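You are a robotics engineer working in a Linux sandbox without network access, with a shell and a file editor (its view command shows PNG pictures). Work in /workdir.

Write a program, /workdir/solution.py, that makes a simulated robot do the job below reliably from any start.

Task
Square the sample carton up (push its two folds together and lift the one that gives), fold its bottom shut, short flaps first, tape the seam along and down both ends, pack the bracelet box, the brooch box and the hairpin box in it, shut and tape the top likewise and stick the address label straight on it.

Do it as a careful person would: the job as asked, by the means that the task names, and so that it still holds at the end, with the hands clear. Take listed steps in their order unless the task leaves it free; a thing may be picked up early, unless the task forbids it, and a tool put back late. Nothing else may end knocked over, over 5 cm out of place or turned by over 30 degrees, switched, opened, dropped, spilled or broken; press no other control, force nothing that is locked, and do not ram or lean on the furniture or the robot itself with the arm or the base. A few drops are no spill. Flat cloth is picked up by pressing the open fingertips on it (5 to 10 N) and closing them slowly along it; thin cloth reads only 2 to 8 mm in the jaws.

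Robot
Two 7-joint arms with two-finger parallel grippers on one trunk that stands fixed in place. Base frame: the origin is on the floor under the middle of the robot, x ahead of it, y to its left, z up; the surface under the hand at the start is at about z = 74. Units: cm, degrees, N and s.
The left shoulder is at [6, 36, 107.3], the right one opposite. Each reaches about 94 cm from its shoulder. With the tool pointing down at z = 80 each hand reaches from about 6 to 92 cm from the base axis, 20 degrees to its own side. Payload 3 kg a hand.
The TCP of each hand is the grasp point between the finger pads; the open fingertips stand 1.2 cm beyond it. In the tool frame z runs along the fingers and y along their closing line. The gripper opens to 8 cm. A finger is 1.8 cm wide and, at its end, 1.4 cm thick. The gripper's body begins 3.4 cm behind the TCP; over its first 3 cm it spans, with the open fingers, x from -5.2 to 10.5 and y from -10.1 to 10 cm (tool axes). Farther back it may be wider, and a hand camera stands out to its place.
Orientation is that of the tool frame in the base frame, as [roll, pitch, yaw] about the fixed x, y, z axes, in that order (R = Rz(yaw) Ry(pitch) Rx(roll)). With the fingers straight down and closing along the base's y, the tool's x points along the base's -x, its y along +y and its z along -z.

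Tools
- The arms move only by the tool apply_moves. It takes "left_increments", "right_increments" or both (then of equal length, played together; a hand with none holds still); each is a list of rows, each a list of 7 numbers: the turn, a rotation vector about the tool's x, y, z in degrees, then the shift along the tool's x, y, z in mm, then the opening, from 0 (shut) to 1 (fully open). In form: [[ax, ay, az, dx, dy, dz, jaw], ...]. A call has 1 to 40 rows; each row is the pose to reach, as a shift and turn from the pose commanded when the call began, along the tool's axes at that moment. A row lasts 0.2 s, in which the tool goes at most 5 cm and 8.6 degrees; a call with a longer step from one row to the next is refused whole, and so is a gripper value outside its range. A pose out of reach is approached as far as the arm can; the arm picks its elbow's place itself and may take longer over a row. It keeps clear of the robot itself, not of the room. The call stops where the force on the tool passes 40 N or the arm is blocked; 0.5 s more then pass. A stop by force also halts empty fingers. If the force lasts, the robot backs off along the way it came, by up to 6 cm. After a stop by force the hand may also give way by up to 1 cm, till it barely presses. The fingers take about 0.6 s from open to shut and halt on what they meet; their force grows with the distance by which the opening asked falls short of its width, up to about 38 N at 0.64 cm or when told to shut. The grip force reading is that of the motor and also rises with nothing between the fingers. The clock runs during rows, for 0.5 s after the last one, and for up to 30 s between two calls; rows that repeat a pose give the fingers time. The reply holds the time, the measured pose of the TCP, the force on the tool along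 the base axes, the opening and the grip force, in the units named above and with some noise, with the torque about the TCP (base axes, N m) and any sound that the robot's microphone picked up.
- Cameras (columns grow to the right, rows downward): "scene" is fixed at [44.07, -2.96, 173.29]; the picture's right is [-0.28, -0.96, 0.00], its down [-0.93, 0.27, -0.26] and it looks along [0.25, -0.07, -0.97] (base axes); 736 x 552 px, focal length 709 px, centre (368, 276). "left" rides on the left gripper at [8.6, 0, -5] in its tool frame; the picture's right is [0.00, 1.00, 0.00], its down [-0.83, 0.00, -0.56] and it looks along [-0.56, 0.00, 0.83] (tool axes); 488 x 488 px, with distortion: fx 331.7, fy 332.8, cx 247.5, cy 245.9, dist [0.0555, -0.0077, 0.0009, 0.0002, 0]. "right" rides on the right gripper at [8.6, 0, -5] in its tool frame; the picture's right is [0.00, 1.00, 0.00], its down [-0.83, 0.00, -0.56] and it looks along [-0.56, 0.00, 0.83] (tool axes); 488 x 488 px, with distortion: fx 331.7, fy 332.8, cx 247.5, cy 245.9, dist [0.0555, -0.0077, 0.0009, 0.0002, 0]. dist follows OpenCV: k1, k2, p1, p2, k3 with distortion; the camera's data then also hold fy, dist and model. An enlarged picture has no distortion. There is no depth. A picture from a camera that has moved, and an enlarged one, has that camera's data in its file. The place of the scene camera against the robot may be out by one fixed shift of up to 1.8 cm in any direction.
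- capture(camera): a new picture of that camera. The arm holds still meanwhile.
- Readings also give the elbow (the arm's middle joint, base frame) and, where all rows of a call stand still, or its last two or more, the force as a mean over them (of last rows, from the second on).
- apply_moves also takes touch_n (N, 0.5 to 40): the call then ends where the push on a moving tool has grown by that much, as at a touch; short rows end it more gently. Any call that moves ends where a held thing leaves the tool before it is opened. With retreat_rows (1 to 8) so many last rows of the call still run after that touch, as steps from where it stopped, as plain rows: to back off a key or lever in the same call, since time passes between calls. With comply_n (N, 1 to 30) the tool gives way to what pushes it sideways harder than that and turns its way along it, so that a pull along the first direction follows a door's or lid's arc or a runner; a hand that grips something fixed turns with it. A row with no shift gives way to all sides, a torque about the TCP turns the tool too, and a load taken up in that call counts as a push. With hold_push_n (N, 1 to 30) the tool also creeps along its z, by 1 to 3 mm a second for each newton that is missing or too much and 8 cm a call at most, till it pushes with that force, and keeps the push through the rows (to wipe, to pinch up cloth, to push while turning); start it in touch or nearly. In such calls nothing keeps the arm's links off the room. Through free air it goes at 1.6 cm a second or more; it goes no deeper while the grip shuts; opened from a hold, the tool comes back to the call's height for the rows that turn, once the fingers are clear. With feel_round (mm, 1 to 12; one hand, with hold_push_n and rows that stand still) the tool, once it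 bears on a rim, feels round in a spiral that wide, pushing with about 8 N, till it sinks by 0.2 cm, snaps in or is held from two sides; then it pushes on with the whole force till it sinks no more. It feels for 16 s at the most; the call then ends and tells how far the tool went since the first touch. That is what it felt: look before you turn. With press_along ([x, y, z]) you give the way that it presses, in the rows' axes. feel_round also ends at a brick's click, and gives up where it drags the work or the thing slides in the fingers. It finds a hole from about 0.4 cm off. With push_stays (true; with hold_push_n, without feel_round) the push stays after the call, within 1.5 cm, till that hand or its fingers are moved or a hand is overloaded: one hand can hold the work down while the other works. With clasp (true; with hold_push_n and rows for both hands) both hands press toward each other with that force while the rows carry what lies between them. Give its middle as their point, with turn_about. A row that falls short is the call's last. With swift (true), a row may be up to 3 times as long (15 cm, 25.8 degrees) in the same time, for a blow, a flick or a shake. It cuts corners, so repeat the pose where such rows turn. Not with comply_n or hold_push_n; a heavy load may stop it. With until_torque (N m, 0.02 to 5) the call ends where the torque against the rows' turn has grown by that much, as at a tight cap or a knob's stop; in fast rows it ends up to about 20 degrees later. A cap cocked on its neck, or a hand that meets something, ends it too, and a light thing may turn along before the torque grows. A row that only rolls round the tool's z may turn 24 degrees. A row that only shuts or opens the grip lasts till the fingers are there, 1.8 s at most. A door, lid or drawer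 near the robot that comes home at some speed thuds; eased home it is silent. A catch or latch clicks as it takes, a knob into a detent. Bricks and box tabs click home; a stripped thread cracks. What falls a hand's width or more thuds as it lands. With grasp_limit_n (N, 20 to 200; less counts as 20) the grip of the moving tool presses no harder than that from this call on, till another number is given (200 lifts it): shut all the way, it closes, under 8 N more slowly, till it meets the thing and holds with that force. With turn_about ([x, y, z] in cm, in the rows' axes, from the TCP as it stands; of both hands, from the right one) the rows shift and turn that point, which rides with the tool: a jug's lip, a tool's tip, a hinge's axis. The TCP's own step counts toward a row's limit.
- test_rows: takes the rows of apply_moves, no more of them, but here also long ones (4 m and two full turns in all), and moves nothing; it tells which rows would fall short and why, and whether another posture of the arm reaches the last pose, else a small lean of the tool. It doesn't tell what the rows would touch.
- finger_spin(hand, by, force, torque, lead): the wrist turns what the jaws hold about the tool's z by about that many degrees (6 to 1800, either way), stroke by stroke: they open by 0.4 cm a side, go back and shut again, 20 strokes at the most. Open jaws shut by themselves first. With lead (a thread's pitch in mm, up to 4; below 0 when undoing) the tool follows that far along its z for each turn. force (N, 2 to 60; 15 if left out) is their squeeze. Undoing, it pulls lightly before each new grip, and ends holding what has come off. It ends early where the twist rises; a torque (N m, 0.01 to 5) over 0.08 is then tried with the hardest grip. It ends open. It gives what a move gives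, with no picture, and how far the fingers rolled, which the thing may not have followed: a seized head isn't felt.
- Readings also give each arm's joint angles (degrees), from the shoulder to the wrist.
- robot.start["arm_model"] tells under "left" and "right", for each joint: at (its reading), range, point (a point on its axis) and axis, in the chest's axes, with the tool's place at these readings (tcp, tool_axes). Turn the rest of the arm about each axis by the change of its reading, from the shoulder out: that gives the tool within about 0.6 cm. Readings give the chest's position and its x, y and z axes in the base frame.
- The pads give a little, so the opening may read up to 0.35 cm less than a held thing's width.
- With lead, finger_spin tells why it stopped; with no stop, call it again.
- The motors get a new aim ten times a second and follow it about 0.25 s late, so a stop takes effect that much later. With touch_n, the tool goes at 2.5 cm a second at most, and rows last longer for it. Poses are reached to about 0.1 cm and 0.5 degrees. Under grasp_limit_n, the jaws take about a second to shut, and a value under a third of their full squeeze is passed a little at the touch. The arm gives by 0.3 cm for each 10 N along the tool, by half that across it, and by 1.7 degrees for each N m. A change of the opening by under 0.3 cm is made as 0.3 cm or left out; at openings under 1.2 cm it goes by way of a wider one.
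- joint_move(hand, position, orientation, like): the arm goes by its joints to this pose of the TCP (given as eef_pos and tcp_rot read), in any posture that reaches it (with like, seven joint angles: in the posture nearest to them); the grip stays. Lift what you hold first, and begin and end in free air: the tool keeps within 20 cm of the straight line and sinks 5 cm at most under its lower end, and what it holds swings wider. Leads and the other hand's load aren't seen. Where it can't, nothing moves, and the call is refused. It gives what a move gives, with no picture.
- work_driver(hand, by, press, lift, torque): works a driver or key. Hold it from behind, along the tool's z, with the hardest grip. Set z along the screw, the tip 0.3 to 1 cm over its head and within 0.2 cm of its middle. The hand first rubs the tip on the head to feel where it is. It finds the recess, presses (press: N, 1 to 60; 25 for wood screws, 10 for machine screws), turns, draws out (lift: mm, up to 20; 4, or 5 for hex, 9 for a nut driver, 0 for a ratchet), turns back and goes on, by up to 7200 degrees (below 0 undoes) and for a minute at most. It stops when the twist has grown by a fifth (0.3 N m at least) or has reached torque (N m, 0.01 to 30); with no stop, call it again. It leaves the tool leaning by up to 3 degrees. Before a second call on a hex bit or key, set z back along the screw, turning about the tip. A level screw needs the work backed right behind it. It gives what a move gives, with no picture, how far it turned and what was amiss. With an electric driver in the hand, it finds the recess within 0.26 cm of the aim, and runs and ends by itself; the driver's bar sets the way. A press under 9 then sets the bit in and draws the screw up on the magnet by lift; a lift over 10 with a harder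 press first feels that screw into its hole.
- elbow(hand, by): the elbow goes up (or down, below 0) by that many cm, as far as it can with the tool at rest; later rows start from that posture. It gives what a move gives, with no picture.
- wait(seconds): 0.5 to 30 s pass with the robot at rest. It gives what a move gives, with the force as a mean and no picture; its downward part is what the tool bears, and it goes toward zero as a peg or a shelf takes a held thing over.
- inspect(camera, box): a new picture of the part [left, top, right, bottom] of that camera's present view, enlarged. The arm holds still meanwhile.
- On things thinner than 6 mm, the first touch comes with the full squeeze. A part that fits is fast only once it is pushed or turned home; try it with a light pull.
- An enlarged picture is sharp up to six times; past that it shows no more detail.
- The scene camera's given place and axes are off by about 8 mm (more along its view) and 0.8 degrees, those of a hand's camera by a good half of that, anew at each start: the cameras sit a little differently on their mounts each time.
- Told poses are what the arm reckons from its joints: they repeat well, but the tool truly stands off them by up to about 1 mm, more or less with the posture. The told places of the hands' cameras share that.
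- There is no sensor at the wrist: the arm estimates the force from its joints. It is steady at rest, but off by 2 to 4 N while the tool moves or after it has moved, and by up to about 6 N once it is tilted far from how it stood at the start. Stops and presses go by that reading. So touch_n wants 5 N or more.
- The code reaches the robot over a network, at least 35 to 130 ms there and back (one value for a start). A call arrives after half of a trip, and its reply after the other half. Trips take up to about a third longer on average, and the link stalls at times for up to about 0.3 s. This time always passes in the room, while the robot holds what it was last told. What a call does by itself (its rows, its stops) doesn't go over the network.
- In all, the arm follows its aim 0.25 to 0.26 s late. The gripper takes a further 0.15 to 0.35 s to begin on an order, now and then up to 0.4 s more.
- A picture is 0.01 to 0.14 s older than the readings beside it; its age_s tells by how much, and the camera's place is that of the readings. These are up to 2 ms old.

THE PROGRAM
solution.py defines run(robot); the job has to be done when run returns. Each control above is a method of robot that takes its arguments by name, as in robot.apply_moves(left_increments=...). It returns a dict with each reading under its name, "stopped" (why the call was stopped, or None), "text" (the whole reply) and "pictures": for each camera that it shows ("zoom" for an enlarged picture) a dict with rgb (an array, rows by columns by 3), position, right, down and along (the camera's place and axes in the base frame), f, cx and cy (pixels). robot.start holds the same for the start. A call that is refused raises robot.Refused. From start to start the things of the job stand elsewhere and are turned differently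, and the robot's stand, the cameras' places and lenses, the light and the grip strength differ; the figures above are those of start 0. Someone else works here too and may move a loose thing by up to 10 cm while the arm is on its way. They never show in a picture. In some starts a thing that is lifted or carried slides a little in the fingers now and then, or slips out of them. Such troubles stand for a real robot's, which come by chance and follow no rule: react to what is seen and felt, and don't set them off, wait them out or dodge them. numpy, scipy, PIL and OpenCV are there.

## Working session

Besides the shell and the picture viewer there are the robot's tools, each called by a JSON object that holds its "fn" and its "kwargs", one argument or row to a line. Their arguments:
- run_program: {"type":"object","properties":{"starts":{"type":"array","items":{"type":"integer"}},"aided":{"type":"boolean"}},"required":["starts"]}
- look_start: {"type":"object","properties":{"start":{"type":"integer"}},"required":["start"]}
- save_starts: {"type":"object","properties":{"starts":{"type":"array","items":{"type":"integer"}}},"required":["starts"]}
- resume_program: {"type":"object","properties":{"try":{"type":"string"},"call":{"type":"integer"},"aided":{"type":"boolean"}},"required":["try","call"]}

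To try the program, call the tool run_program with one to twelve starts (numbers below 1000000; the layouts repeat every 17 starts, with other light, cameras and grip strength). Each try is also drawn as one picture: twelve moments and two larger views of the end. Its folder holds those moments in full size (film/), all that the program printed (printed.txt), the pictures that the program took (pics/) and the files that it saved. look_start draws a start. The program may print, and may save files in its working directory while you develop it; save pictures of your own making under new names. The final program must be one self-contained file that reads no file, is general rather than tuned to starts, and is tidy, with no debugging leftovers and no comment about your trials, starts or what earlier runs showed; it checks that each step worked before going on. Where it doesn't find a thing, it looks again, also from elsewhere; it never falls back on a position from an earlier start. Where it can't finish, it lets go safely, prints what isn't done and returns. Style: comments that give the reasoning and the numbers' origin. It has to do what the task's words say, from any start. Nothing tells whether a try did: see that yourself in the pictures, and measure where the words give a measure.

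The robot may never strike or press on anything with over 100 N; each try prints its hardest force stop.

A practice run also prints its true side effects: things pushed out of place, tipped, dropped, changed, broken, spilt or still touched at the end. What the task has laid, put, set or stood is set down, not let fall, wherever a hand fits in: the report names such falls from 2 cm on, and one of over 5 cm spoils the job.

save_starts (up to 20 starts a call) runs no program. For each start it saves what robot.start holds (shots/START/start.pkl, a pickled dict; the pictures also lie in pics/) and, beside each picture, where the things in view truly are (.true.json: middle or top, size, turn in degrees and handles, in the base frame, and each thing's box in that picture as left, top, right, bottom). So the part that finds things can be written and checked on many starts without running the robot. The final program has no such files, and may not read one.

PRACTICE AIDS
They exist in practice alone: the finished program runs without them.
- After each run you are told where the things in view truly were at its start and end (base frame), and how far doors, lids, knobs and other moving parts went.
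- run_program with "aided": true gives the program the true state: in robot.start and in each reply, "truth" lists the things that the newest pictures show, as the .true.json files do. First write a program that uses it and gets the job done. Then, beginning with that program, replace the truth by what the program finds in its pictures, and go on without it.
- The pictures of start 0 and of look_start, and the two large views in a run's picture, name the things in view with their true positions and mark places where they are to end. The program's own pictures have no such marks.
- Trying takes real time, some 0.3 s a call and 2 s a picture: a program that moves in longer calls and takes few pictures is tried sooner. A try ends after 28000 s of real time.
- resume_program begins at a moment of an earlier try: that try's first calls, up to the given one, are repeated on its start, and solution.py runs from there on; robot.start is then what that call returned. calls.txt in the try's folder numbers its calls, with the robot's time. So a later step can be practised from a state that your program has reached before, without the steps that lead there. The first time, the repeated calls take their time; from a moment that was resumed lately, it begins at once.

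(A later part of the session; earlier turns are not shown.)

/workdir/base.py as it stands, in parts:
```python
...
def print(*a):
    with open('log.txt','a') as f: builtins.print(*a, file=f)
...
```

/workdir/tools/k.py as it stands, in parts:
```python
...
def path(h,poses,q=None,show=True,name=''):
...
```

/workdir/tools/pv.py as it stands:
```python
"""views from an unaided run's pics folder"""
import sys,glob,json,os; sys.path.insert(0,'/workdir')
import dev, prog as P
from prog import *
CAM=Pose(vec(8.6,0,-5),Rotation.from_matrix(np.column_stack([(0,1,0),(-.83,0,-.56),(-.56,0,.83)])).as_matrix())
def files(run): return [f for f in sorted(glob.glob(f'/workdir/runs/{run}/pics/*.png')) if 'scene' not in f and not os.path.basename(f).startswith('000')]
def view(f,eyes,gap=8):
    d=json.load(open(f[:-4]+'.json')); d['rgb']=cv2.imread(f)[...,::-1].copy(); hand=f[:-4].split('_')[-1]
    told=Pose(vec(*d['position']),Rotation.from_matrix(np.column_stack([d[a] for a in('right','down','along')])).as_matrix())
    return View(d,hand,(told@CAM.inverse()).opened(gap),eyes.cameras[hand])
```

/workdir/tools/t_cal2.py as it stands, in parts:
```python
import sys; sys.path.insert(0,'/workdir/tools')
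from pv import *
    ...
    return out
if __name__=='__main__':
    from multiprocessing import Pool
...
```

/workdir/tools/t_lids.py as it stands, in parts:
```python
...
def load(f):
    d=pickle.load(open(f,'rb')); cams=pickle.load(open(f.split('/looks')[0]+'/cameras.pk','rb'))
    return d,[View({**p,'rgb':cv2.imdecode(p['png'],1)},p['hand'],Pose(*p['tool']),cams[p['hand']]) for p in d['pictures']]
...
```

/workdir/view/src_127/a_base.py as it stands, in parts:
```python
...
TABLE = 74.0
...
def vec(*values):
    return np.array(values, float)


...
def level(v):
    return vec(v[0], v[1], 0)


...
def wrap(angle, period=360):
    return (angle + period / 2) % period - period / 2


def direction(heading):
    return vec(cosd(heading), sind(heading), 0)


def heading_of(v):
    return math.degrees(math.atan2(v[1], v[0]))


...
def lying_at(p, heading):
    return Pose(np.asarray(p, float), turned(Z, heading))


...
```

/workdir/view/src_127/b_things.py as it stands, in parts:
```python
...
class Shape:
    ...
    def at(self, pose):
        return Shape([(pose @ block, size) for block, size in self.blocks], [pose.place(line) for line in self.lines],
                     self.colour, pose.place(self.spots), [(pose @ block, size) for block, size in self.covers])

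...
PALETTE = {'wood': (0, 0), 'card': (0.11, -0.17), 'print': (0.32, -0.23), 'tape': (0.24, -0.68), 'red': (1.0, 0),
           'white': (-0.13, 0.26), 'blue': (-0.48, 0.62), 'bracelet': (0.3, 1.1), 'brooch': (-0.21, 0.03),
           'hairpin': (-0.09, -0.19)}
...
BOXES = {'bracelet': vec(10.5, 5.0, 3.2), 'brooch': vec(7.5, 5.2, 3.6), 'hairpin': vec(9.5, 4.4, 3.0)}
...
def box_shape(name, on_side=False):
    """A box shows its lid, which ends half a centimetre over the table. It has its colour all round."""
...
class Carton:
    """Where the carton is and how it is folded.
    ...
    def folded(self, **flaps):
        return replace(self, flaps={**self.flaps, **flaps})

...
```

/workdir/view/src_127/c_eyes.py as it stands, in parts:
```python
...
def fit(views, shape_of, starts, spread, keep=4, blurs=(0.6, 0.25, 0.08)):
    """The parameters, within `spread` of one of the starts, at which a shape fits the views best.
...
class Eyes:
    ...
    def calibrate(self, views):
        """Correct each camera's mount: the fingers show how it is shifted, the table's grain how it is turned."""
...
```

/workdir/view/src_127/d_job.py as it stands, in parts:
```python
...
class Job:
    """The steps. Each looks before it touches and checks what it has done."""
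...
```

```bash
cd /workdir && sed -n 1,493p src/c_eyes.py
```

```text
# ---------------------------------------------------------------- pictures

@dataclass
class Camera:
    """What is learnt about a hand's camera: its mount's error, in its own axes, and the table's tint as it sees it."""
    mount: Pose = field(default_factory=lambda: lying_at((0, 0, 0), 0))
    wood: np.ndarray = field(default_factory=lambda: vec(0.17, -0.3))


class View:
    """An undistorted picture from a hand's camera, with the camera's calibrated pose."""

    def __init__(self, picture, hand, tool_pose, camera):
        self.hand, self.tool, self.camera = hand, tool_pose, camera
        self.focal, self.centre = vec(picture['f'], picture.get('fy', picture['f'])), vec(picture['cx'], picture['cy'])
        K = np.array([[self.focal[0], 0, self.centre[0]], [0, self.focal[1], self.centre[1]], [0, 0, 1]])
        self.size = picture['rgb'].shape[1::-1]
        maps = cv2.initUndistortRectifyMap(K, vec(*picture.get('dist', [0] * 5)), None, K, self.size, cv2.CV_32FC1)
        rgb = cv2.remap(picture['rgb'], *maps, cv2.INTER_CUBIC, borderMode=cv2.BORDER_REPLICATE).astype(np.float32)
        axes = Rotation.from_matrix(np.column_stack([picture[axis] for axis in ('right', 'down', 'along')]))
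        self.told = Pose(vec(*picture['position']), axes.as_matrix())
        # Pixels that show the room, and not the picture's rim or the hand's own fingers.
        usable = cv2.remap(np.ones(self.size[::-1], np.uint8), *maps, cv2.INTER_NEAREST)
        self.filled = cv2.erode(usable, np.ones((5, 5)), borderValue=0).astype(np.float32)
        for side in (-1, 1):
            finger = [(x, side * (tool_pose.gap / 2 + y), z) for x in (-1.1, 1.1)
                      for y, z in ((-0.1, 1.3), (1.6, 1.3), (0, -4.5), (3.4, -4.5))]
            cv2.fillConvexPoly(usable, cv2.convexHull(self.project(tool_pose.place(finger)).astype(np.int32)), 0)
        self.usable = cv2.erode(usable, np.ones((9, 9)), borderValue=0).astype(np.float32)
        red, green, blue = np.log(rgb + 8).transpose(2, 0, 1)
        self.shades = np.dstack([(red + green + blue) / 3, red - green, blue - green])
        self.cue_maps = {}

    @property
    def pose(self):
        return self.told @ self.camera.mount

    def of_fingers(self):
        """The same picture with the fingers in it, from the camera's told place in the tool's axes."""
        view = copy.copy(self)
        view.told, view.camera, view.usable, view.cue_maps = self.tool.inverse() @ self.told, Camera(), self.filled, {}
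        return view

    def colours(self):
        """For each pixel, the nearest colour of the palette."""
        tint = cv2.GaussianBlur(self.shades, (0, 0), 1)[..., 1:] - self.camera.wood
        return np.uint8(np.argmin([((tint - colour) ** 2) @ (1, 0.4) for colour in PALETTE.values()], axis=0))

    def shows(self, colour):
        shown = self.colours == list(PALETTE).index(colour)
        if colour == 'white':       # the grey floor has the same tint, but is darker than the table
            shown &= self.shades[..., 0] > np.median(self.shades[..., 0])
        return shown.astype(np.float32)

    def cues(self, blur, colour):
        """For each pixel its edge, as a vector at twice the angle of the edge's normal, and the share of a colour.

        Twice the angle makes an edge count the same whichever side is the darker. The vector is nearly
        1 long on the crest of any clear edge, so that no single strong edge outweighs the rest.
        """
        if (blur, colour) not in self.cue_maps:
            # A map takes 3 MB, so only the latest few for this colour are kept.
            self.cue_maps = dict([(key, cues) for key, cues in self.cue_maps.items() if key[1] == colour][-3:])
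            smooth = cv2.GaussianBlur(self.shades, (0, 0), blur) * np.float32([1, 2, 1.3])
            dx, dy = (cv2.Sobel(smooth, -1, *way) * (blur / 8) for way in ((1, 0), (0, 1)))
            edge = np.dstack([(dx * dx - dy * dy).sum(axis=2), 2 * (dx * dy).sum(axis=2)])
            strength = np.sqrt(np.linalg.norm(edge, axis=2)) + 1e-6
            crest = cv2.dilate(strength, np.ones((2 * round(1.5 * blur) + 1,) * 2))
            cues = np.dstack([edge / (strength * (crest + 0.04))[..., None],
                              cv2.GaussianBlur(self.shows(colour), (0, 0), blur)])
            self.cue_maps[blur, colour] = cues * self.usable[..., None]
        return self.cue_maps[blur, colour]

    def project(self, points):
        pose = self.pose
        local = (points - pose.p) @ pose.R
        return local[..., :2] / np.maximum(local[..., 2:], 0.5) * self.focal + self.centre

    def on_plane(self, pixels, z):
        """Where these pixels' rays meet the level plane at height z."""
        pose, flat = self.pose, (np.asarray(pixels) - self.centre) / self.focal
        rays = np.concatenate([flat, np.ones_like(flat[..., :1])], axis=-1) @ pose.R.T
        return pose.p + rays * (z - pose.p[2]) / np.minimum(rays[..., 2:], -1e-3)

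    @staticmethod
    def read(image, pixels):
        """An image's values at pixels given in an array of rows by columns."""
        return cv2.remap(image, np.clip(pixels, -9, 9999).astype(np.float32), None, cv2.INTER_LINEAR)

    def sees(self, pixels):
        return self.read(self.usable, pixels) > 0.5


class Plan:
    """A level grid over the table, onto which views are laid."""

    def __init__(self, z, step, low=(15, -110), high=(115, 60)):
        x, y = np.meshgrid(np.arange(low[0], high[0], step), np.arange(low[1], high[1], step), indexing='ij')
        self.points, self.step = np.dstack([x, y, np.full_like(x, z)]), step

    def lay(self, view, image, farthest=75):
        """The image on this grid, and where the view covers it."""
        pixels = view.project(self.points)
        near = np.linalg.norm(self.points - view.pose.p, axis=2) < farthest
        return view.read(image, pixels), view.sees(pixels) & near


class Overlay:
    """A shape laid over views. It scores how well the shape would fit them with slightly other parameters."""

    def __init__(self, views, shape_of, values, blur):
        def points_of(shape):
            return np.vstack([np.mean(shape.strokes(), axis=0), shape.spots])
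        self.values, shape = values, shape_of(values)
        points, (starts, ends) = points_of(shape), shape.strokes()
        # The points at the present values, then how they move with each parameter.
        motion = np.array([points] + [(points_of(shape_of(values + step)) - points) / 0.1
                                      for step in 0.1 * np.eye(len(values))])
        self.layers, self.length = [], 1e-6
        for view in views:
            pose = view.pose
            seen = view.sees(view.project(points)[None])[0] & ~shape.hides(points, pose.p)
            if seen.sum() < 5:
                continue
            du, dv = (view.project(ends) - view.project(starts)).T
            length = np.hypot(du, dv) + 1e-9
            weights = np.zeros((len(points), 3))
            weights[:len(starts), :2] = np.column_stack([dv * dv - du * du, -2 * du * dv]) / length[:, None]
            self.length += length[seen[:len(starts)]].sum()
            weights[len(starts):, 2] = 0.5 * length[seen[:len(starts)]].sum() / max(len(shape.spots), 1)
            local = motion[:, seen] @ pose.R
            local[0] -= pose.p @ pose.R
            pixels = max(1.0, round(blur * view.focal[0] / np.median(local[0, :, 2])))
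            self.layers.append((view, view.cues(pixels, shape.colour), np.float32(local), np.float32(weights[seen])))

    def scores(self, trials):
        """For each trial: the length in pixels that lies on the pictures' edges, and the like for the colour."""
        offsets = np.column_stack([np.ones(len(trials)), trials - self.values]).astype(np.float32)
        total = np.zeros((len(trials), 3))
        for view, cues, local, weights in self.layers:
            at = np.tensordot(offsets, local, 1)
            pixels = at[..., :2] / np.maximum(at[..., 2:], 0.5) * np.float32(view.focal) + np.float32(view.centre)
            total += np.einsum('tpc,pc->tc', view.read(cues, pixels), weights)
        return np.column_stack([total[:, 0] + total[:, 1], total[:, 2]])


@dataclass
class Fit:
    values: np.ndarray
    score: float
    edges: float        # the share of the shape's visible edges that the pictures bear out
    colour: float       # the share of its spots that have its colour


def fit(views, shape_of, starts, spread, keep=4, blurs=(0.6, 0.25, 0.08)):
    """The parameters, within `spread` of one of the starts, at which a shape fits the views best.

    Trials strewn over blurred pictures give a few candidates; each is then narrowed down on ever sharper ones.
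    """
    random, spread = np.random.default_rng(0), np.asarray(spread, float)
    candidates = []
    for start in starts:
        overlay = Overlay(views, shape_of, np.asarray(start, float), blurs[0])
        # Things are mostly where they were expected, so half of the trials stay near the start.
        reach = np.repeat([1, 0.25], 3000 // max(2, len(starts)))[:, None] * spread
        trials = start + reach * random.uniform(-1, 1, reach.shape)
        candidates += zip(overlay.scores(trials).sum(axis=1), trials)
    candidates, fits = [values for _, values in sorted(candidates, key=lambda c: -c[0])], []
    while candidates and len(fits) < keep:
        values = candidates[0]
        candidates = [other for other in candidates[:200] if np.abs((other - values) / spread).max() > 0.3]
        for blur in blurs:
            overlay = Overlay(views, shape_of, values, blur)
            # A step moves the shape's points by about as much as the pictures are blurred.
            levers = [np.linalg.norm(local[1:], axis=2).max(axis=1) for *_, local, _ in overlay.layers]
            lever = np.max(levers or [1], axis=0)
            scatter = np.diag(np.minimum((blur + 0.1) / (lever + 1e-6), spread / 2) ** 2) * 2
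            for _ in range(7):
                trials = random.multivariate_normal(values, scatter, 120)
                best = trials[np.argsort(-overlay.scores(trials).sum(axis=1))[:15]]
                scatter = 0.4 * scatter + 0.6 * (best - values).T @ (best - values) / len(best)
                values = best.mean(axis=0)
        overlay = Overlay(views, shape_of, values, 0.08)
        (edges, colour), length = overlay.scores(values[None])[0], overlay.length
        fits.append(Fit(values, edges + colour - 0.15 * length, edges / length, 2 * colour / length))
    return max(fits, key=lambda f: f.score)


class Eyes:
    def __init__(self, arms):
        self.arms = arms
        self.cameras = {hand: Camera() for hand in HANDS}
        self.table = None       # the convex hull of what has been seen of it

    def look(self, *hands):
        arms = self.arms
        return [View(arms.call('capture', camera=hand)['pictures'][hand], hand, arms.pose(hand), self.cameras[hand])
                for hand in hands]

    # ------------------------------------------------------------ calibration

    def learn_wood(self, views):
        """Before the robot lie mostly bare table and the flat carton. Wood is the tint that explains most of both."""
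        plan = Plan(TABLE, 2, (42, -75), (78, 18))
        for hand, camera in self.cameras.items():
            laid = [plan.lay(view, cv2.blur(view.shades, (15, 15))) for view in views if view.hand == hand]
            tints = np.vstack([shades[seen][:, 1:] for shades, seen in laid])
            wood, card = ((np.abs(tints - (tints + np.float32(PALETTE[colour]))[:, None]) < slack).all(axis=2)
                          for colour, slack in (('wood', (0.015, 0.04)), ('card', (0.04, 0.09))))
            camera.wood = tints[wood[(wood.sum(axis=1) + 0.6 * card.sum(axis=1)).argmax()]].mean(axis=0)

    def grain_matches(self, views, reach):
        """Pairs of pixels in two views that show the same spot of the table's grain."""
        plan, half = Plan(TABLE, 0.15), 16
        far = half + round(reach / plan.step)
        laid = []
        for view in views:
            shades, seen = plan.lay(view, view.shades, 60)
            grain = cv2.GaussianBlur(shades[..., 0], (0, 0), 0.8) - cv2.GaussianBlur(shades[..., 0], (0, 0), 5)
            # Only bare wood is at the table's height. The flat carton is redder by 0.09 or more.
            bare = (np.abs(cv2.blur(shades, (12, 12))[..., 1:] - view.camera.wood) < (0.05, 0.15)).all(axis=2)
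            laid.append((view, grain, cv2.erode((seen & bare).astype(np.uint8), np.ones((2 * half + 5,) * 2))))
        matches = []
        for (one, grain, seen), (two, other, also) in itertools.combinations(laid, 2):
            pairs = []
            for i, j in np.argwhere((seen & also)[far:-far:16, far:-far:16]) * 16 + far:
                likeness = cv2.matchTemplate(other[i - far:i + far + 1, j - far:j + far + 1],
                                             grain[i - half:i + half + 1, j - half:j + half + 1], cv2.TM_CCOEFF_NORMED)
                _, best, _, (col, row) = cv2.minMaxLoc(likeness)
                if best > 0.7 and 0 < min(row, col) and max(row, col) < len(likeness) - 1:
                    peak = [at + (c - a) / (2 * (2 * b - a - c) + 1e-9) for at, (a, b, c) in (
                        (row, likeness[row - 1:row + 2, col]), (col, likeness[row, col - 1:col + 2]))]
                    pairs.append((plan.points[i, j], plan.points[i, j] + vec(*peak, far - half) * plan.step
                                  - (far - half) * plan.step))
            if pairs:
                here, there = np.swapaxes(pairs, 0, 1)
                matches.append((one, one.project(here), two, two.project(there)))
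        return matches

    def calibrate(self, views):
        """Correct each camera's mount: the fingers show how it is shifted, the table's grain how it is turned."""
        tcp = {}        # in the camera's axes: where the TCP should be, and where the picture has it
        for hand in HANDS:
            own = [view.of_fingers() for view in views if view.hand == hand]
            # Their edges are only 0.5 cm apart, and would run together in the usual blur.
            found = fit(own, lambda p: FINGERS.at(lying_at(p, 0)), [0 * X], (1.3, 1, 1.5), 12, (0.15, 0.08))
            shift = self.accept(f'the {hand} gripper', found, 0.4)
            tcp[hand] = own[0].told.inverse().place([0 * X, shift])

        def misfit(turns):
            for hand, turn in zip(HANDS, turns.reshape(2, 3)):
                R = Rotation.from_rotvec(turn, degrees=True).as_matrix()
                self.cameras[hand].mount = Pose(tcp[hand][0] - R @ tcp[hand][1], R)
            gaps = [(one.on_plane(here, TABLE) - two.on_plane(there, TABLE))[:, :2]
                    for one, here, two, there in matches]
            return np.concatenate(gaps + [0.05 * turns.reshape(3, 2)]).ravel()
        turns, matches = np.zeros(6), []
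        misfit(turns)
        self.learn_wood(views)
        # A degree on either mount adds up to 2 cm on the table.
        for reach, scale in ((2.1, 0.3), (0.8, 0.06)):
            matches = self.grain_matches(views, reach)
            turns = least_squares(misfit, turns, loss='cauchy', f_scale=scale).x
        misfit(turns)
        for hand in HANDS:
            agreeing = sum((np.linalg.norm(one.on_plane(here, TABLE) - two.on_plane(there, TABLE), axis=1) < 0.25).sum()
                           for one, here, two, there in matches if hand in (one.hand, two.hand))
            if agreeing < 40:
                raise Snag(f'the {hand} camera could not be calibrated on the table')

    # ------------------------------------------------------------ finding things

    @staticmethod
    def shares(views, colour, z):
        """A plan at height z and, on it, the share of the views that show this colour."""
        plan = Plan(z, 0.5, (20, -100), (108, 55))
        shown, seen = np.swapaxes([plan.lay(view, view.shows(colour), 90) for view in views], 0, 1)
        return plan, (shown * seen).sum(axis=0) / np.maximum(seen.sum(axis=0), min(2, len(views)))

    def find_table(self, views):
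        """The table is the largest area of wood, with the carton on it."""
        (plan, wood), (_, card) = (self.shares(views, colour, TABLE) for colour in ('wood', 'card'))
        parts, _ = ndimage.label(ndimage.binary_opening(ndimage.gaussian_filter(wood + card, 1) > 0.6, iterations=4))
        top = plan.points[parts == np.bincount(parts[parts > 0]).argmax()][:, :2]
        self.table = ConvexHull(np.vstack([top, self.table.points[self.table.vertices]]) if self.table else top)

    def margin(self, points):
        """How far each point is from the nearest edge of the table; below 0 beyond it."""
        edges = self.table.equations
        return -(points[..., :2] @ edges[:, :2].T + edges[:, 2]).max(axis=-1)

    def accept(self, what, found, edges, colour=-1.0):
        if found.edges < edges or found.colour < colour:
            raise Snag(f'{what} is not to be seen')
        return found.values

    def likeliest(self, what, views, shape_of, searches):
        """Of what the searches find, the one whose edges the views bear out best."""
        def support(candidate):
            overlay = Overlay(views, lambda values: shape_of(candidate), np.zeros(1), 0.08)
            return overlay.scores(np.zeros((1, 1)))[0, 0] / overlay.length
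        found = []
        for search in searches:
            with contextlib.suppress(Snag):
                found.append(search())
        if not found:
            raise Snag(f'{what} is not to be seen')
        return max(found, key=support)

    def locate(self, what, views, shape, z, guess=None, mark=0 * X, period=360, least=(0.3, 0.25)):
        """The pose of a shape that lies level at height z. The search starts from patches of its colour.

        `mark` is the middle of the largest such patch in the shape's axes. Where a thing really lies, it has
        about 1.5 times the `least` shares of edges and colour; elsewhere the edges come to 0.1.
        """
        plan, share = self.shares(views, shape.colour, z + shape.spots[0, 2])
        density = ndimage.gaussian_filter(share, 5) - ndimage.gaussian_filter(share, 16)    # no wide areas
        density *= np.where(self.margin(plan.points) > -6, 1, 0.2)      # the room has all colours
        starts = []
        if guess:
            starts.append((*guess.place(mark)[:2], guess.heading))
            density *= np.linalg.norm(plan.points[..., :2] - starts[0][:2], axis=2) < 18
        for _ in range(1 if guess else 4):
            seed = plan.points.reshape(-1, 3)[density.argmax()]
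            density *= np.linalg.norm(plan.points - seed, axis=2) > 12
            # From near by, too little of a long thing shows to tell its ends apart.
            headings = guess.heading + np.arange(-60, 91, 30) if guess else range(0, period, 30)
            starts += [(*seed[:2], heading) for heading in headings]

        def pose_of(values):
            return lying_at((*values[:2], z), values[2]) @ lying_at(-level(mark), 0)
        found = fit(views, lambda values: shape.at(pose_of(values)), starts, (4, 4, 18))
        pose = pose_of(self.accept(what, found, *least))
        return lying_at(pose.p, guess.heading + wrap(pose.heading - guess.heading, period)) if guess else pose

    def box(self, name, views, guess=None):
        return self.locate(f'the {name} box', views, box_shape(name), TABLE + BOXES[name][2] / 2, guess, period=180)

    def fallen_box(self, name, views):
        """After a fall a box may also stand on a long side, with its lid facing either way."""
        side = Pose(0 * X, turned(X, 90))
        return self.likeliest(f'the {name} box', views, box_shape(name).at, [
            lambda: self.box(name, views),
            lambda: self.locate('the box', views, box_shape(name, True).at(side), TABLE + BOXES[name][1] / 2) @ side])

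    def gun(self, views, guess=None):
        """The gun's pose. It lies on its plate, or as high and as tilted as the guess."""
        guess_pose = guess or lying_at(GUN_LEVEL * Z, 0)
        tilt = Pose(0 * X, turned(Z, -guess_pose.heading) @ guess_pose.R)
        mark = ROLL if on_its_plate(guess_pose) else 0 * X
        return self.locate('the tape gun', views, GUN.at(tilt), guess_pose.p[2], guess and guess @ tilt.inverse(),
                           tilt.place(mark), least=(0.4, 0.12)) @ tilt

    def rough_guns(self, views):
        """Three poses that put the gun's handle on blue in the views, and its roll and roller on tape."""
        def evidence(*colours):
            # Bare wood rules a point out; behind anything else it may be hidden.
            images = [cv2.GaussianBlur(1.3 * sum(map(view.shows, colours)) - 0.7 * view.shows('wood') - 0.3, (0, 0), 2)
                      * view.usable for view in views]
            return lambda points: sum(view.read(image, view.project(points)) for view, image in zip(views, images))
        blue, tape = evidence('blue'), evidence('blue', 'tape')
        grid = np.vstack([Plan(z, 1.5).points for z in np.arange(TABLE + 1.5, TABLE + 28, 1.5)])
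        # The higher a point, the fewer views see it and the likelier it is a blue thing far off in the room.
        likely = blue(grid) - 9 * (self.margin(grid) < -4) - 0.03 * grid[..., 2]
        model = np.vstack([np.linspace(-5 * X, 5 * X, 5), ring(ROLL, 4)[:-1:4], ROLLER])
        random = np.random.default_rng(0)
        for _ in range(3):
            seed = grid.reshape(-1, 3)[likely.argmax()]
            likely[np.linalg.norm(grid - seed, axis=2) < 9] = -99
            p, R = seed + 3 * random.normal(size=(15000, 3)), Rotation.from_quat(random.normal(size=(15000, 4)))
            for spread in (1.5, 1, 0.7, 0.4, 0.2):
                points = p[:, None] + model @ R.inv().as_matrix()
                scores = (blue(points[:, :5]).mean(axis=1) + tape(points[:, 5:]).mean(axis=1)
                          - 9 * (points[..., 2].min(axis=1) < TABLE))
                best = np.repeat(np.argsort(-scores)[:100], 50)
                shift, turn = spread * random.normal(size=(2, len(best), 3))
                p, R = p[best] + shift, R[best] * Rotation.from_rotvec(turn * (0.3, 0.08, 0.08))
            yield Pose(p[0], R[0].as_matrix())

    def fallen_gun(self, views):
        """After a fall the gun may rest in any way, also on or against another thing."""
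        return self.likeliest('the tape gun', views, GUN.at, [lambda: self.gun(views), lambda: self.tumbled_gun(views)])

    def tumbled_gun(self, views):
        """Colours tell where handle and roll are; the edges settle how it is turned about the line between them."""
        spindle = lying_at(ROLL, heading_of(ROLL))

        def pose_of(values):
            return posed(values[:3], values[3:]) @ spindle.inverse()

        def refined(rough):
            starts = [(*rough.p, roll, *rough.angles[1:]) for roll in range(0, 360, 30)]
            return fit(views, lambda values: GUN.at(pose_of(values)), starts, (3, 3, 3, 18, 15, 15), keep=6)
        found = max((refined(pose @ spindle) for pose in self.rough_guns(views)), key=lambda found: found.score)
        # A score of 500 takes two views; in a single one the room can mimic the gun.
        gun = pose_of(self.accept('the tape gun', found, 0.33 if found.score > 500 else 1))
        return lying_at(gun.at_height(GUN_LEVEL).p, gun.heading) if on_its_plate(gun) else gun

    def label(self, views, guess=None):
        return self.locate('the label', views, FED_LABEL, TABLE + FEEDER[2], guess, least=(0.35, 0.3))

    def leaflet(self, views):
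        """It stands at the back of the table and faces the robot."""
        def pose_of(values):
            return lying_at((*values[:2], TABLE), values[2])
        starts = list(itertools.product(range(78, 103, 8), range(-48, 1, 8), (-10, 10)))
        found = fit(views, lambda values: LEAFLET.at(pose_of(values)), starts, (4, 4, 10), keep=8)
        return pose_of(self.accept('the leaflet', found, 0.15))

    def stuck_label(self, views, guess):
        return self.locate('the label on the carton', views, BARE_LABEL, guess.p[2], guess, period=180)

    def lying_carton(self, views, skew):
        k = Carton(0 * X, 0, skew=skew)
        shape = k.shape().at(lying_at(-TABLE * Z, 0))
        pose = self.locate('the carton', views, shape, TABLE, mark=7.5 * X, least=(0.2, 0.05))
        return replace(k, c=level(pose.p), heading=pose.heading)

    def stray_carton(self, views, guess, loose, swing):
        """A standing carton that may be anywhere. The search starts where most views show its browns."""
        (plan, *_), shares = zip(*(self.shares(views, colour, TABLE + 5) for colour in ('card', 'print', 'tape')))
        density = ndimage.gaussian_filter(sum(shares) * (self.margin(plan.points) > 0), 10, mode='constant')
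        x, y, _ = plan.points.reshape(-1, 3)[density.argmax()]

        def carton_of(values):
            return replace(guess, c=vec(*values[:2], 0), heading=values[2])
        found = fit(views, lambda values: carton_of(values).shape(),
                    [(x, y, guess.heading + off) for off in range(-90, 90, 30)], (6, 6, 15))
        return self.carton(views, carton_of(found.values), loose, swing)

    def carton(self, views, guess, loose=(), swing=30):
        """Measure the carton's place, and then, together with it, each loose angle up to `swing` off the guess."""
        k = guess
        for name in (None, *loose):
            def carton_of(values):
                moved = replace(k, c=vec(*values[:2], 0), heading=values[2])
                if name == 'skew':
                    return replace(moved, skew=values[3])
                return moved.folded(**{name: values[3]}) if name else moved
            place = (*k.c[:2], k.heading)
            if name:
                angle, slack, least, most = (k.skew, 2, 2, 110) if name == 'skew' else (k.flaps[name], 0.3, -100, 130)
                angles = np.unique(np.clip(angle + np.arange(-swing, swing + 1, 15), least, most))
                starts = [(*place, start) for start in angles]
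                found = fit(views, lambda values: carton_of(values).shape(), starts, (slack, slack, 2 * slack, 9))
            else:
                found = fit(views, lambda values: carton_of(values).shape(), [place], (11, 11, 15))
            k = carton_of(found.values)
        # Many of the carton's edges are flat joints that hardly show: a true fit comes to 0.25 to 0.45.
        self.accept('the carton', found, 0.17)
        return k

    @staticmethod
    def shows_inside(name, view, k):
        """Whether a box is in the open carton. A lid has 40 square cm; a third of that must show."""
        inside = lying_at(k.c + (TABLE + 5) * Z, k.heading).place(spots(0 * X, LONG, WIDE, 60))
        pixels, (least, most) = view.project(inside)[None], SHADED_LIDS[name]
        tints = view.read(cv2.GaussianBlur(view.shades, (0, 0), 1), pixels)[..., 1:] - view.camera.wood
        lid = ((least < tints) & (tints < most)).all(axis=2) & view.sees(pixels)
        return lid.mean() * LONG * WIDE > 13

    @staticmethod
    def tape_gaps(views, k):
        """Where tape is lacking, judged in each hand's view of its own half of the carton.

        Tape is redder and less blue than the card beside it. In the shade of an end wall that is still
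        worth 0.3 or more by the weights below, while bare card stays under 0.1.
        """
        def tan(view, line, across):
            points = np.array(line)[:, None] + across[:, None] * direction(k.heading + k.skew)
            return np.median(view.read(view.shades, view.project(points)), axis=1) @ (0, 5, -1)
        gaps, middle, beside = [], np.linspace(-1.5, 1.5, 9), np.r_[np.linspace(-6, -3.5, 5), np.linspace(3.5, 6, 5)]
        for view in views:
            out = -k.inward(view.hand)
            top = k.c + (k.rim + CARD / 2) * Z
            for part, line in (('on the seam', [top + s * out for s in (1, 5, 9)]),
                               (f'on the {view.hand} end', [top + 11.36 * out - z * Z for z in (1.5, 2.5, 3.5)])):
                if min(tan(view, line, middle) - tan(view, line, beside)) < 0.18:
                    gaps.append(part)
        return gaps

    def gun_turn(self, view, hand):
        """How far the held gun has turned in the jaws. Only the other hand's camera, facing the nose, tells that."""
        found = fit([view], lambda values: GUN_NOSE.at(hand @ gun_grip(0, values[0]).inverse()), [(0,)], (10,))
        return self.accept("the gun's nose", found, 0.35)[0]

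    def gun_slide(self, view, turn):
        """How far the held gun has slid along itself, seen from the hand that holds it."""
        found = fit([view], lambda values: GUN.at(view.tool @ gun_grip(values[0], turn).inverse()), [(0,)], (2.5,))
        return self.accept('the gun in the hand', found, 0.3)[0]
```

```bash
cd /workdir && python3 - <<'E'
import cv2,numpy as np,glob
ims=[]
for r in sorted(glob.glob('runs/127_start*')):
    im=cv2.imread(sorted(glob.glob(r+'/film/11_*'))[0]); print(im.shape)
    im=cv2.resize(im,(600,450)); cv2.putText(im,r[-3:],(5,25),0,.9,(0,0,255),2); ims.append(im)
cv2.imwrite('view/e127.jpg',np.vstack([np.hstack(ims[i:i+3]) for i in range(0,12,3)]))
E
```

```text
(400, 640, 3)
(400, 640, 3)
(400, 640, 3)
(400, 640, 3)
(400, 640, 3)
(400, 640, 3)
(400, 640, 3)
(400, 640, 3)
(400, 640, 3)
(400, 640, 3)
(400, 640, 3)
(400, 640, 3)
```

View /workdir/view/e127.jpg

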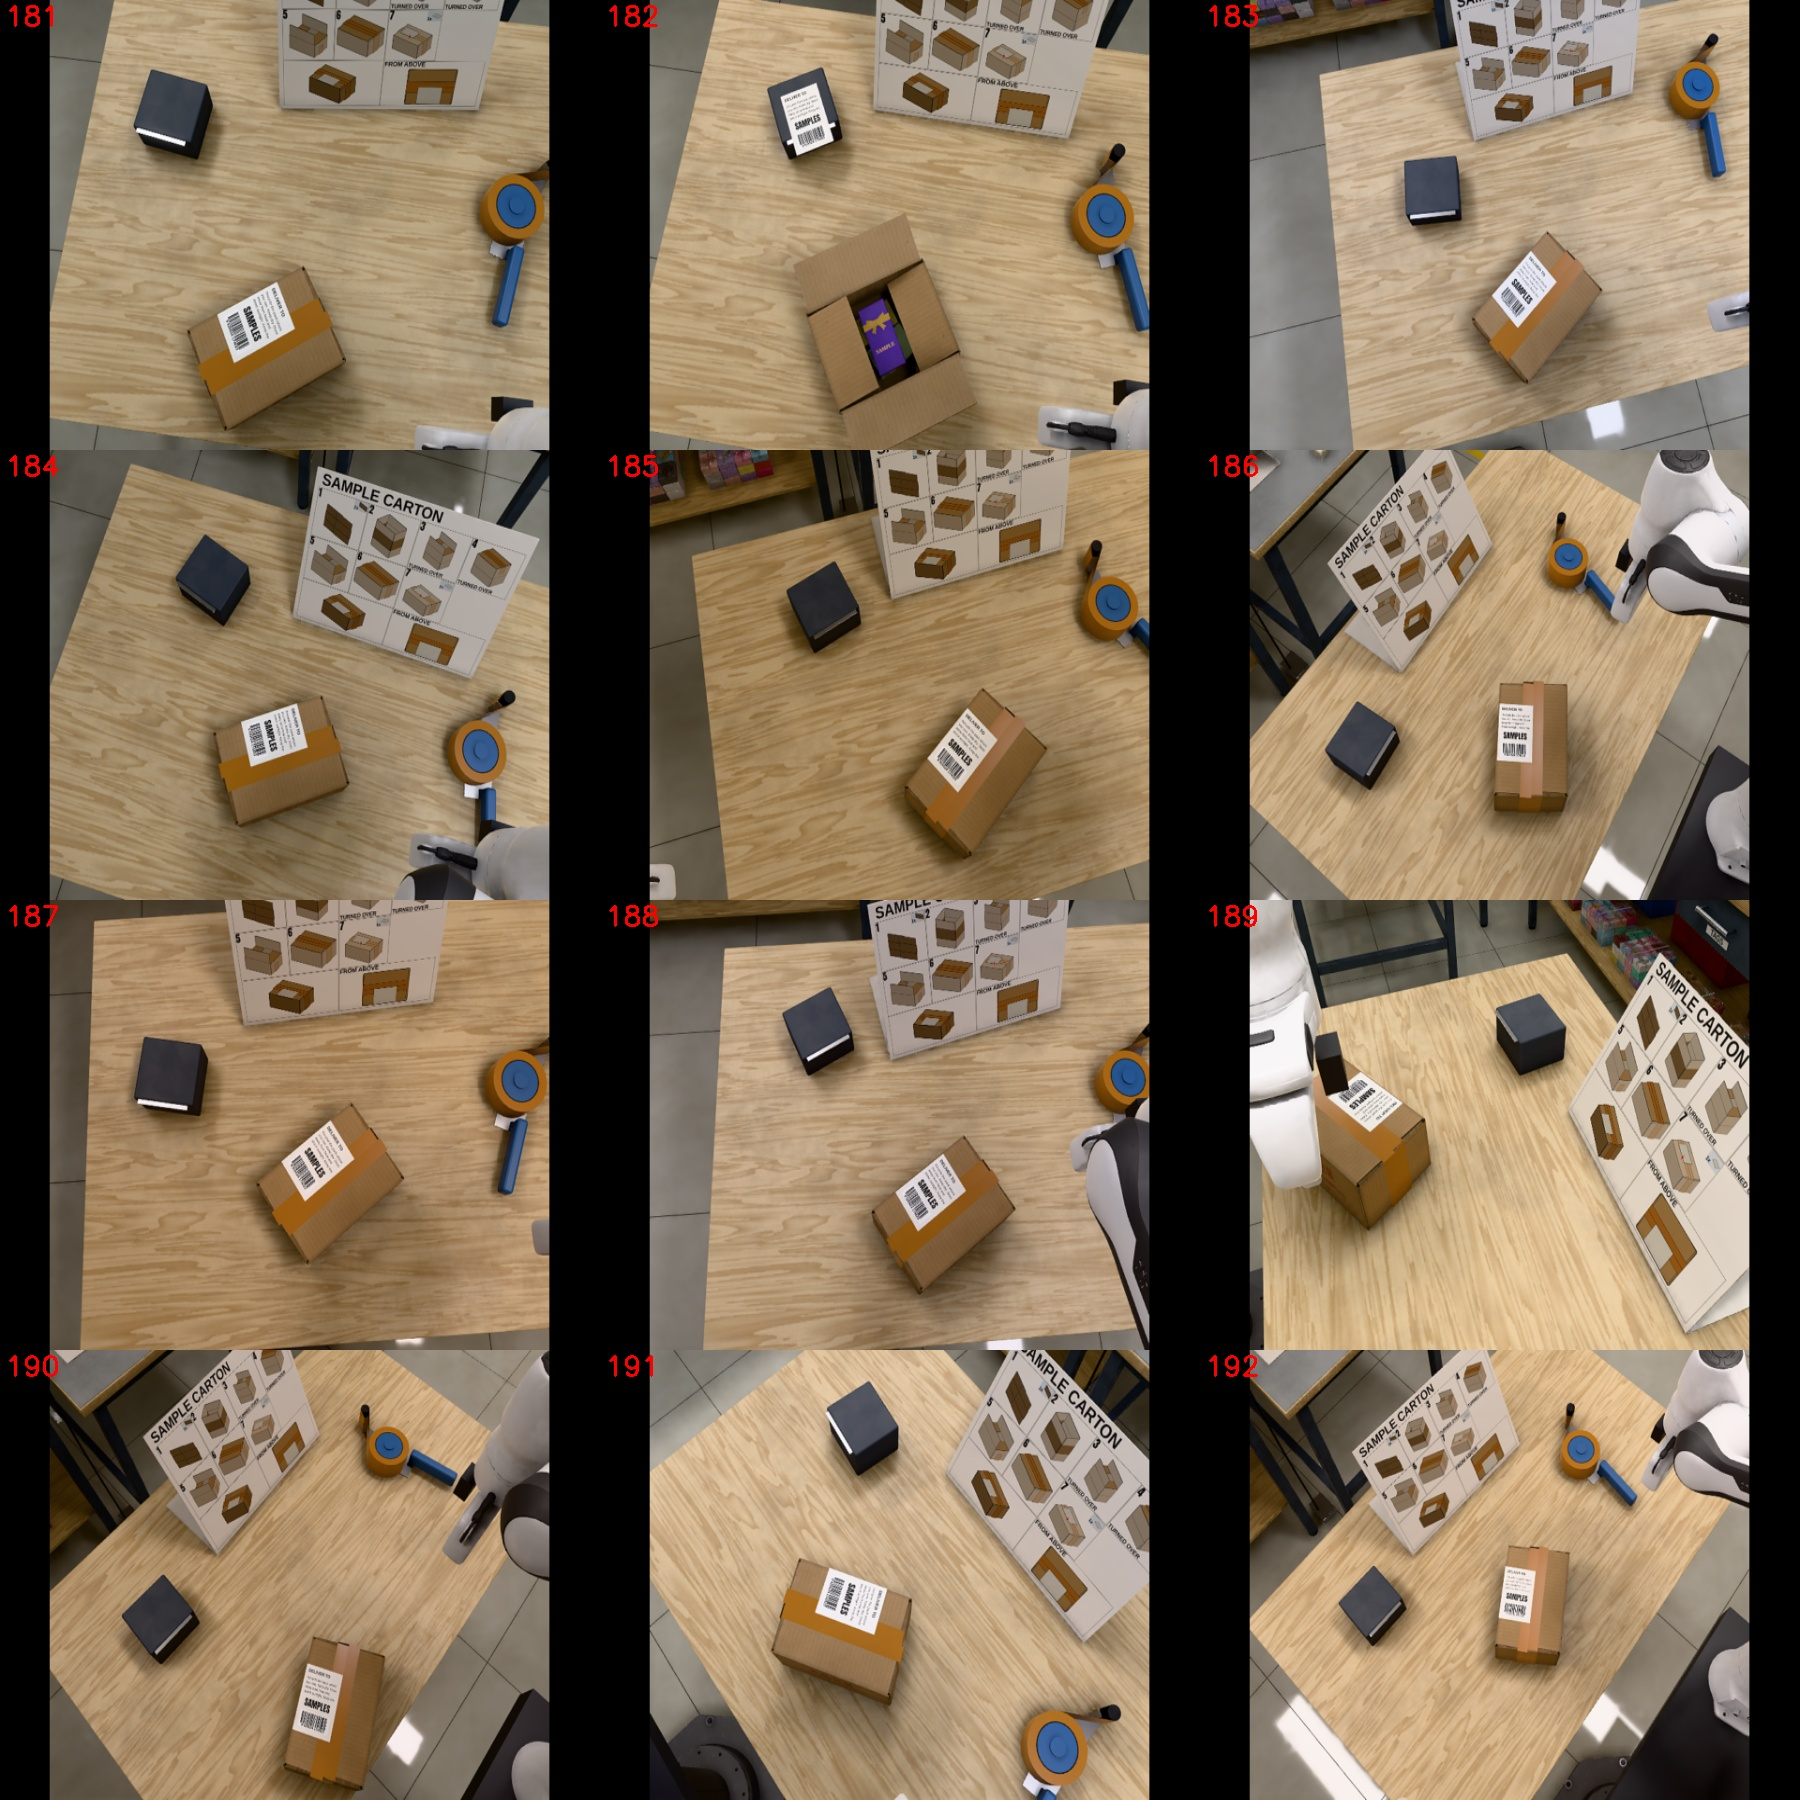

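```bash
cd /workdir; cat > tools/t_place.py <<'E'
"""where the boxes lie in the carton, from the picture taken after the last one is packed"""
import sys; sys.path.insert(0,'/workdir/tools')
from pv import *
from multiprocessing import Pool
def one(run):
    fs=files(run); e=Eyes(None)
    try: e.calibrate([view(f,e) for f in fs[:6]])
    except Snag: pass
    out=[]
    for f in fs:
        d=json.load(open(f[:-4]+'.json'))
        if not f.endswith('left.png') or abs(d['position'][2]-105)>0.4: continue
        v=view(f,e,5.4); t=v.tool
        if t.R[2,2]>-0.999: continue
        h=heading_of(t.R[:,0])
        if not(40<t.p[0]<65 and -25<t.p[1]<0): continue
        out.append((f,v,t,h))
    res=[]
    for f,v,t,h in out:
        for name,(al,ac,z,turn) in Job.PACKING.items():
            if abs(wrap(h-turn+60))<9:
                hd=h-turn; c=level(t.p)-al*direction(hd)-ac*direction(hd+90); k=Carton(c,wrap(hd),'upright',92.6).folded(near=-75,far=-75)
                zz=TABLE+0.72+BOXES[name][2]/2+(3.4 if name=='bracelet' else 0)
                fo=fit([v],lambda p: replace(box_shape(name),spots=np.zeros((0,3))).at(lying_at((p[0],p[1],zz),p[2])),[(*(c+(ac if name!='bracelet' else 0)*k.n)[:2],h)],(3,2,12))
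                d=vec(*fo.values[:2],0)-c
                res.append((run,os.path.basename(f),name,round(d@k.a,1),round(d@k.n,1),round(wrap(fo.values[2]-hd,180)),round(fo.edges,2)))
    return res
if __name__=='__main__':
    runs=sorted(os.path.basename(r) for p in sys.argv[1:] for r in glob.glob(f'/workdir/runs/{p}*'))
    runs=[r for r in runs if len(files(r))>20]
    R=sum(Pool(2).map(one,runs),[])
    for n in Job.PACKING:
        for r in R:
            if r[2]==n: print(*r)
E
time python3 tools/t_place.py 127 126
```

```text
126_start169 324_left.png brooch -1.5 -3.1 1 0.26
126_start169 331_left.png brooch 0.5 -2.5 15 0.59
126_start170 286_left.png brooch -1.5 -3.2 0 0.3
126_start170 292_left.png brooch 0.5 -2.3 16 0.58
126_start171 343_left.png brooch -1.6 -3.0 -2 0.23
126_start171 349_left.png brooch 0.7 -2.4 17 0.61
126_start172 338_left.png brooch -1.2 -3.2 0 0.28
126_start172 344_left.png brooch 0.6 -2.4 17 0.6
126_start173 316_left.png brooch -1.6 -3.2 0 0.25
126_start173 322_left.png brooch 0.5 -2.2 13 0.5
126_start174 281_left.png brooch -1.4 -3.3 0 0.37
126_start174 287_left.png brooch 0.5 -2.3 15 0.59
126_start175 303_left.png brooch 1.1 -2.2 13 0.65
126_start176 326_left.png brooch -1.5 -3.3 2 0.27
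126_start176 332_left.png brooch 1.1 -2.1 16 0.6
126_start177 345_left.png brooch 0.7 -2.3 16 0.61
126_start178 314_left.png brooch -1.4 -3.1 0 0.27
126_start178 320_left.png brooch 0.6 -2.4 17 0.62
126_start179 275_left.png brooch 0.5 -2.3 15 0.57
126_start180 291_left.png brooch 0.8 -2.4 15 0.61
127_start181 297_left.png brooch -1.7 -3.1 0 0.25
127_start181 303_left.png brooch 0.5 -2.3 13 0.6
127_start182 314_left.png brooch -1.5 -3.1 1 0.22
127_start182 320_left.png brooch 0.6 -2.3 14 0.54
127_start183 324_left.png brooch -1.6 -3.3 0 0.31
127_start183 330_left.png brooch 0.5 -2.4 17 0.6
127_start184 278_left.png brooch 0.6 -2.3 15 0.6
127_start185 285_left.png brooch -0.8 -3.3 1 0.4
127_start185 291_left.png brooch 0.5 -2.4 16 0.61
127_start186 375_left.png brooch -2.9 -1.1 -1 0.15
127_start186 382_left.png brooch 0.6 -2.3 14 0.59
127_start187 287_left.png brooch -0.9 -3.2 0 0.31
127_start187 293_left.png brooch 0.6 -2.4 16 0.61
127_start188 315_left.png brooch -1.4 -3.3 0 0.26
127_start188 321_left.png brooch 0.5 -2.3 16 0.59
127_start189 449_left.png brooch -1.4 -3.1 0 0.29
127_start189 455_left.png brooch 0.9 -2.3 17 0.63
127_start190 305_left.png brooch -1.4 -3.2 1 0.3
127_start190 311_left.png brooch 0.7 -2.2 14 0.59
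127_start191 284_left.png brooch -1.7 -3.3 0 0.19
127_start191 290_left.png brooch 0.6 -2.3 15 0.63
127_start192 312_left.png brooch 0.8 -2.2 15 0.6
126_start169 399_left.png hairpin -0.5 2.8 10 0.65
126_start170 313_left.png hairpin -0.6 2.9 10 0.6
126_start171 369_left.png hairpin -0.6 2.8 10 0.65
126_start172 364_left.png hairpin -0.3 2.9 10 0.74
126_start173 343_left.png hairpin -0.3 3.0 8 0.48
126_start175 382_left.png hairpin -0.7 2.8 11 0.67
126_start176 353_left.png hairpin -0.6 2.9 10 0.7
126_start177 366_left.png hairpin -0.6 2.8 10 0.66
126_start178 340_left.png hairpin -0.6 2.9 10 0.71
126_start179 297_left.png hairpin -0.5 3.0 10 0.6
126_start180 318_left.png hairpin -0.6 2.8 10 0.67
127_start181 324_left.png hairpin -0.4 2.9 10 0.5
127_start182 342_left.png hairpin -0.8 2.8 8 0.54
127_start183 352_left.png hairpin -0.6 3.0 10 0.72
127_start184 299_left.png hairpin -0.6 2.8 11 0.66
127_start185 320_left.png hairpin -0.6 2.9 10 0.62
127_start186 424_left.png hairpin -0.4 2.9 10 0.58
127_start187 314_left.png hairpin -0.5 2.9 10 0.68
127_start188 341_left.png hairpin -0.7 2.9 10 0.68
127_start189 474_left.png hairpin 0.1 3.1 10 0.77
127_start190 332_left.png hairpin -0.5 2.9 10 0.69
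127_start191 311_left.png hairpin -0.6 2.8 10 0.73
127_start192 327_left.png hairpin -4.6 7.6 5 0.25
127_start192 333_left.png hairpin -0.6 2.9 11 0.71
126_start169 419_left.png bracelet -0.2 0.1 -89 0.74
126_start170 328_left.png bracelet -0.5 -2.3 -86 0.25
126_start170 334_left.png bracelet -0.1 0.0 -90 0.76
126_start171 390_left.png bracelet -0.2 0.0 90 0.74
126_start172 377_left.png bracelet 1.5 -2.1 89 0.35
126_start172 384_left.png bracelet -0.1 0.0 90 0.79
126_start173 363_left.png bracelet 0.1 0.2 -90 0.65
126_start174 337_left.png bracelet -0.1 -2.2 90 0.32
126_start174 344_left.png bracelet -0.2 0.2 90 0.65
126_start175 397_left.png bracelet -0.2 -2.3 89 0.35
126_start175 403_left.png bracelet -0.2 0.1 90 0.77
126_start176 432_left.png bracelet -0.2 0.1 -89 0.76
126_start177 380_left.png bracelet 0.4 -2.4 88 0.33
126_start177 386_left.png bracelet -0.2 0.0 -89 0.71
126_start178 361_left.png bracelet -0.3 0.0 90 0.73
126_start179 311_left.png bracelet 0.5 -2.1 -90 0.32
126_start179 318_left.png bracelet -0.1 0.0 90 0.72
126_start180 339_left.png bracelet -0.2 0.1 -90 0.76
127_start181 338_left.png bracelet 0.5 -6.3 -90 0.47
127_start181 345_left.png bracelet -0.1 0.1 90 0.7
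127_start182 363_left.png bracelet -0.1 0.2 -90 0.68
127_start183 373_left.png bracelet -0.1 0.1 -89 0.76
127_start184 313_left.png bracelet 0.7 -2.2 89 0.31
127_start184 319_left.png bracelet -0.1 0.1 -90 0.72
127_start185 335_left.png bracelet -0.2 -2.2 89 0.3
127_start185 341_left.png bracelet -0.1 -0.0 90 0.73
127_start186 445_left.png bracelet -0.0 0.2 -90 0.75
127_start187 329_left.png bracelet 0.6 -2.1 90 0.33
127_start187 336_left.png bracelet -0.1 0.1 90 0.76
127_start188 362_left.png bracelet -0.2 0.1 90 0.78
127_start189 488_left.png bracelet -0.1 -2.0 -89 0.36
127_start189 494_left.png bracelet -0.1 0.0 -90 0.78
127_start190 352_left.png bracelet -0.2 0.0 -90 0.74
127_start191 326_left.png bracelet -1.2 -0.1 -73 0.27
127_start191 332_left.png bracelet -0.1 0.1 -90 0.75
127_start192 348_left.png bracelet -0.3 -2.2 -89 0.36
127_start192 354_left.png bracelet -0.1 0.0 -90 0.73
real	0m48.440s
user	1m29.305s
sys	0m5.162s
```

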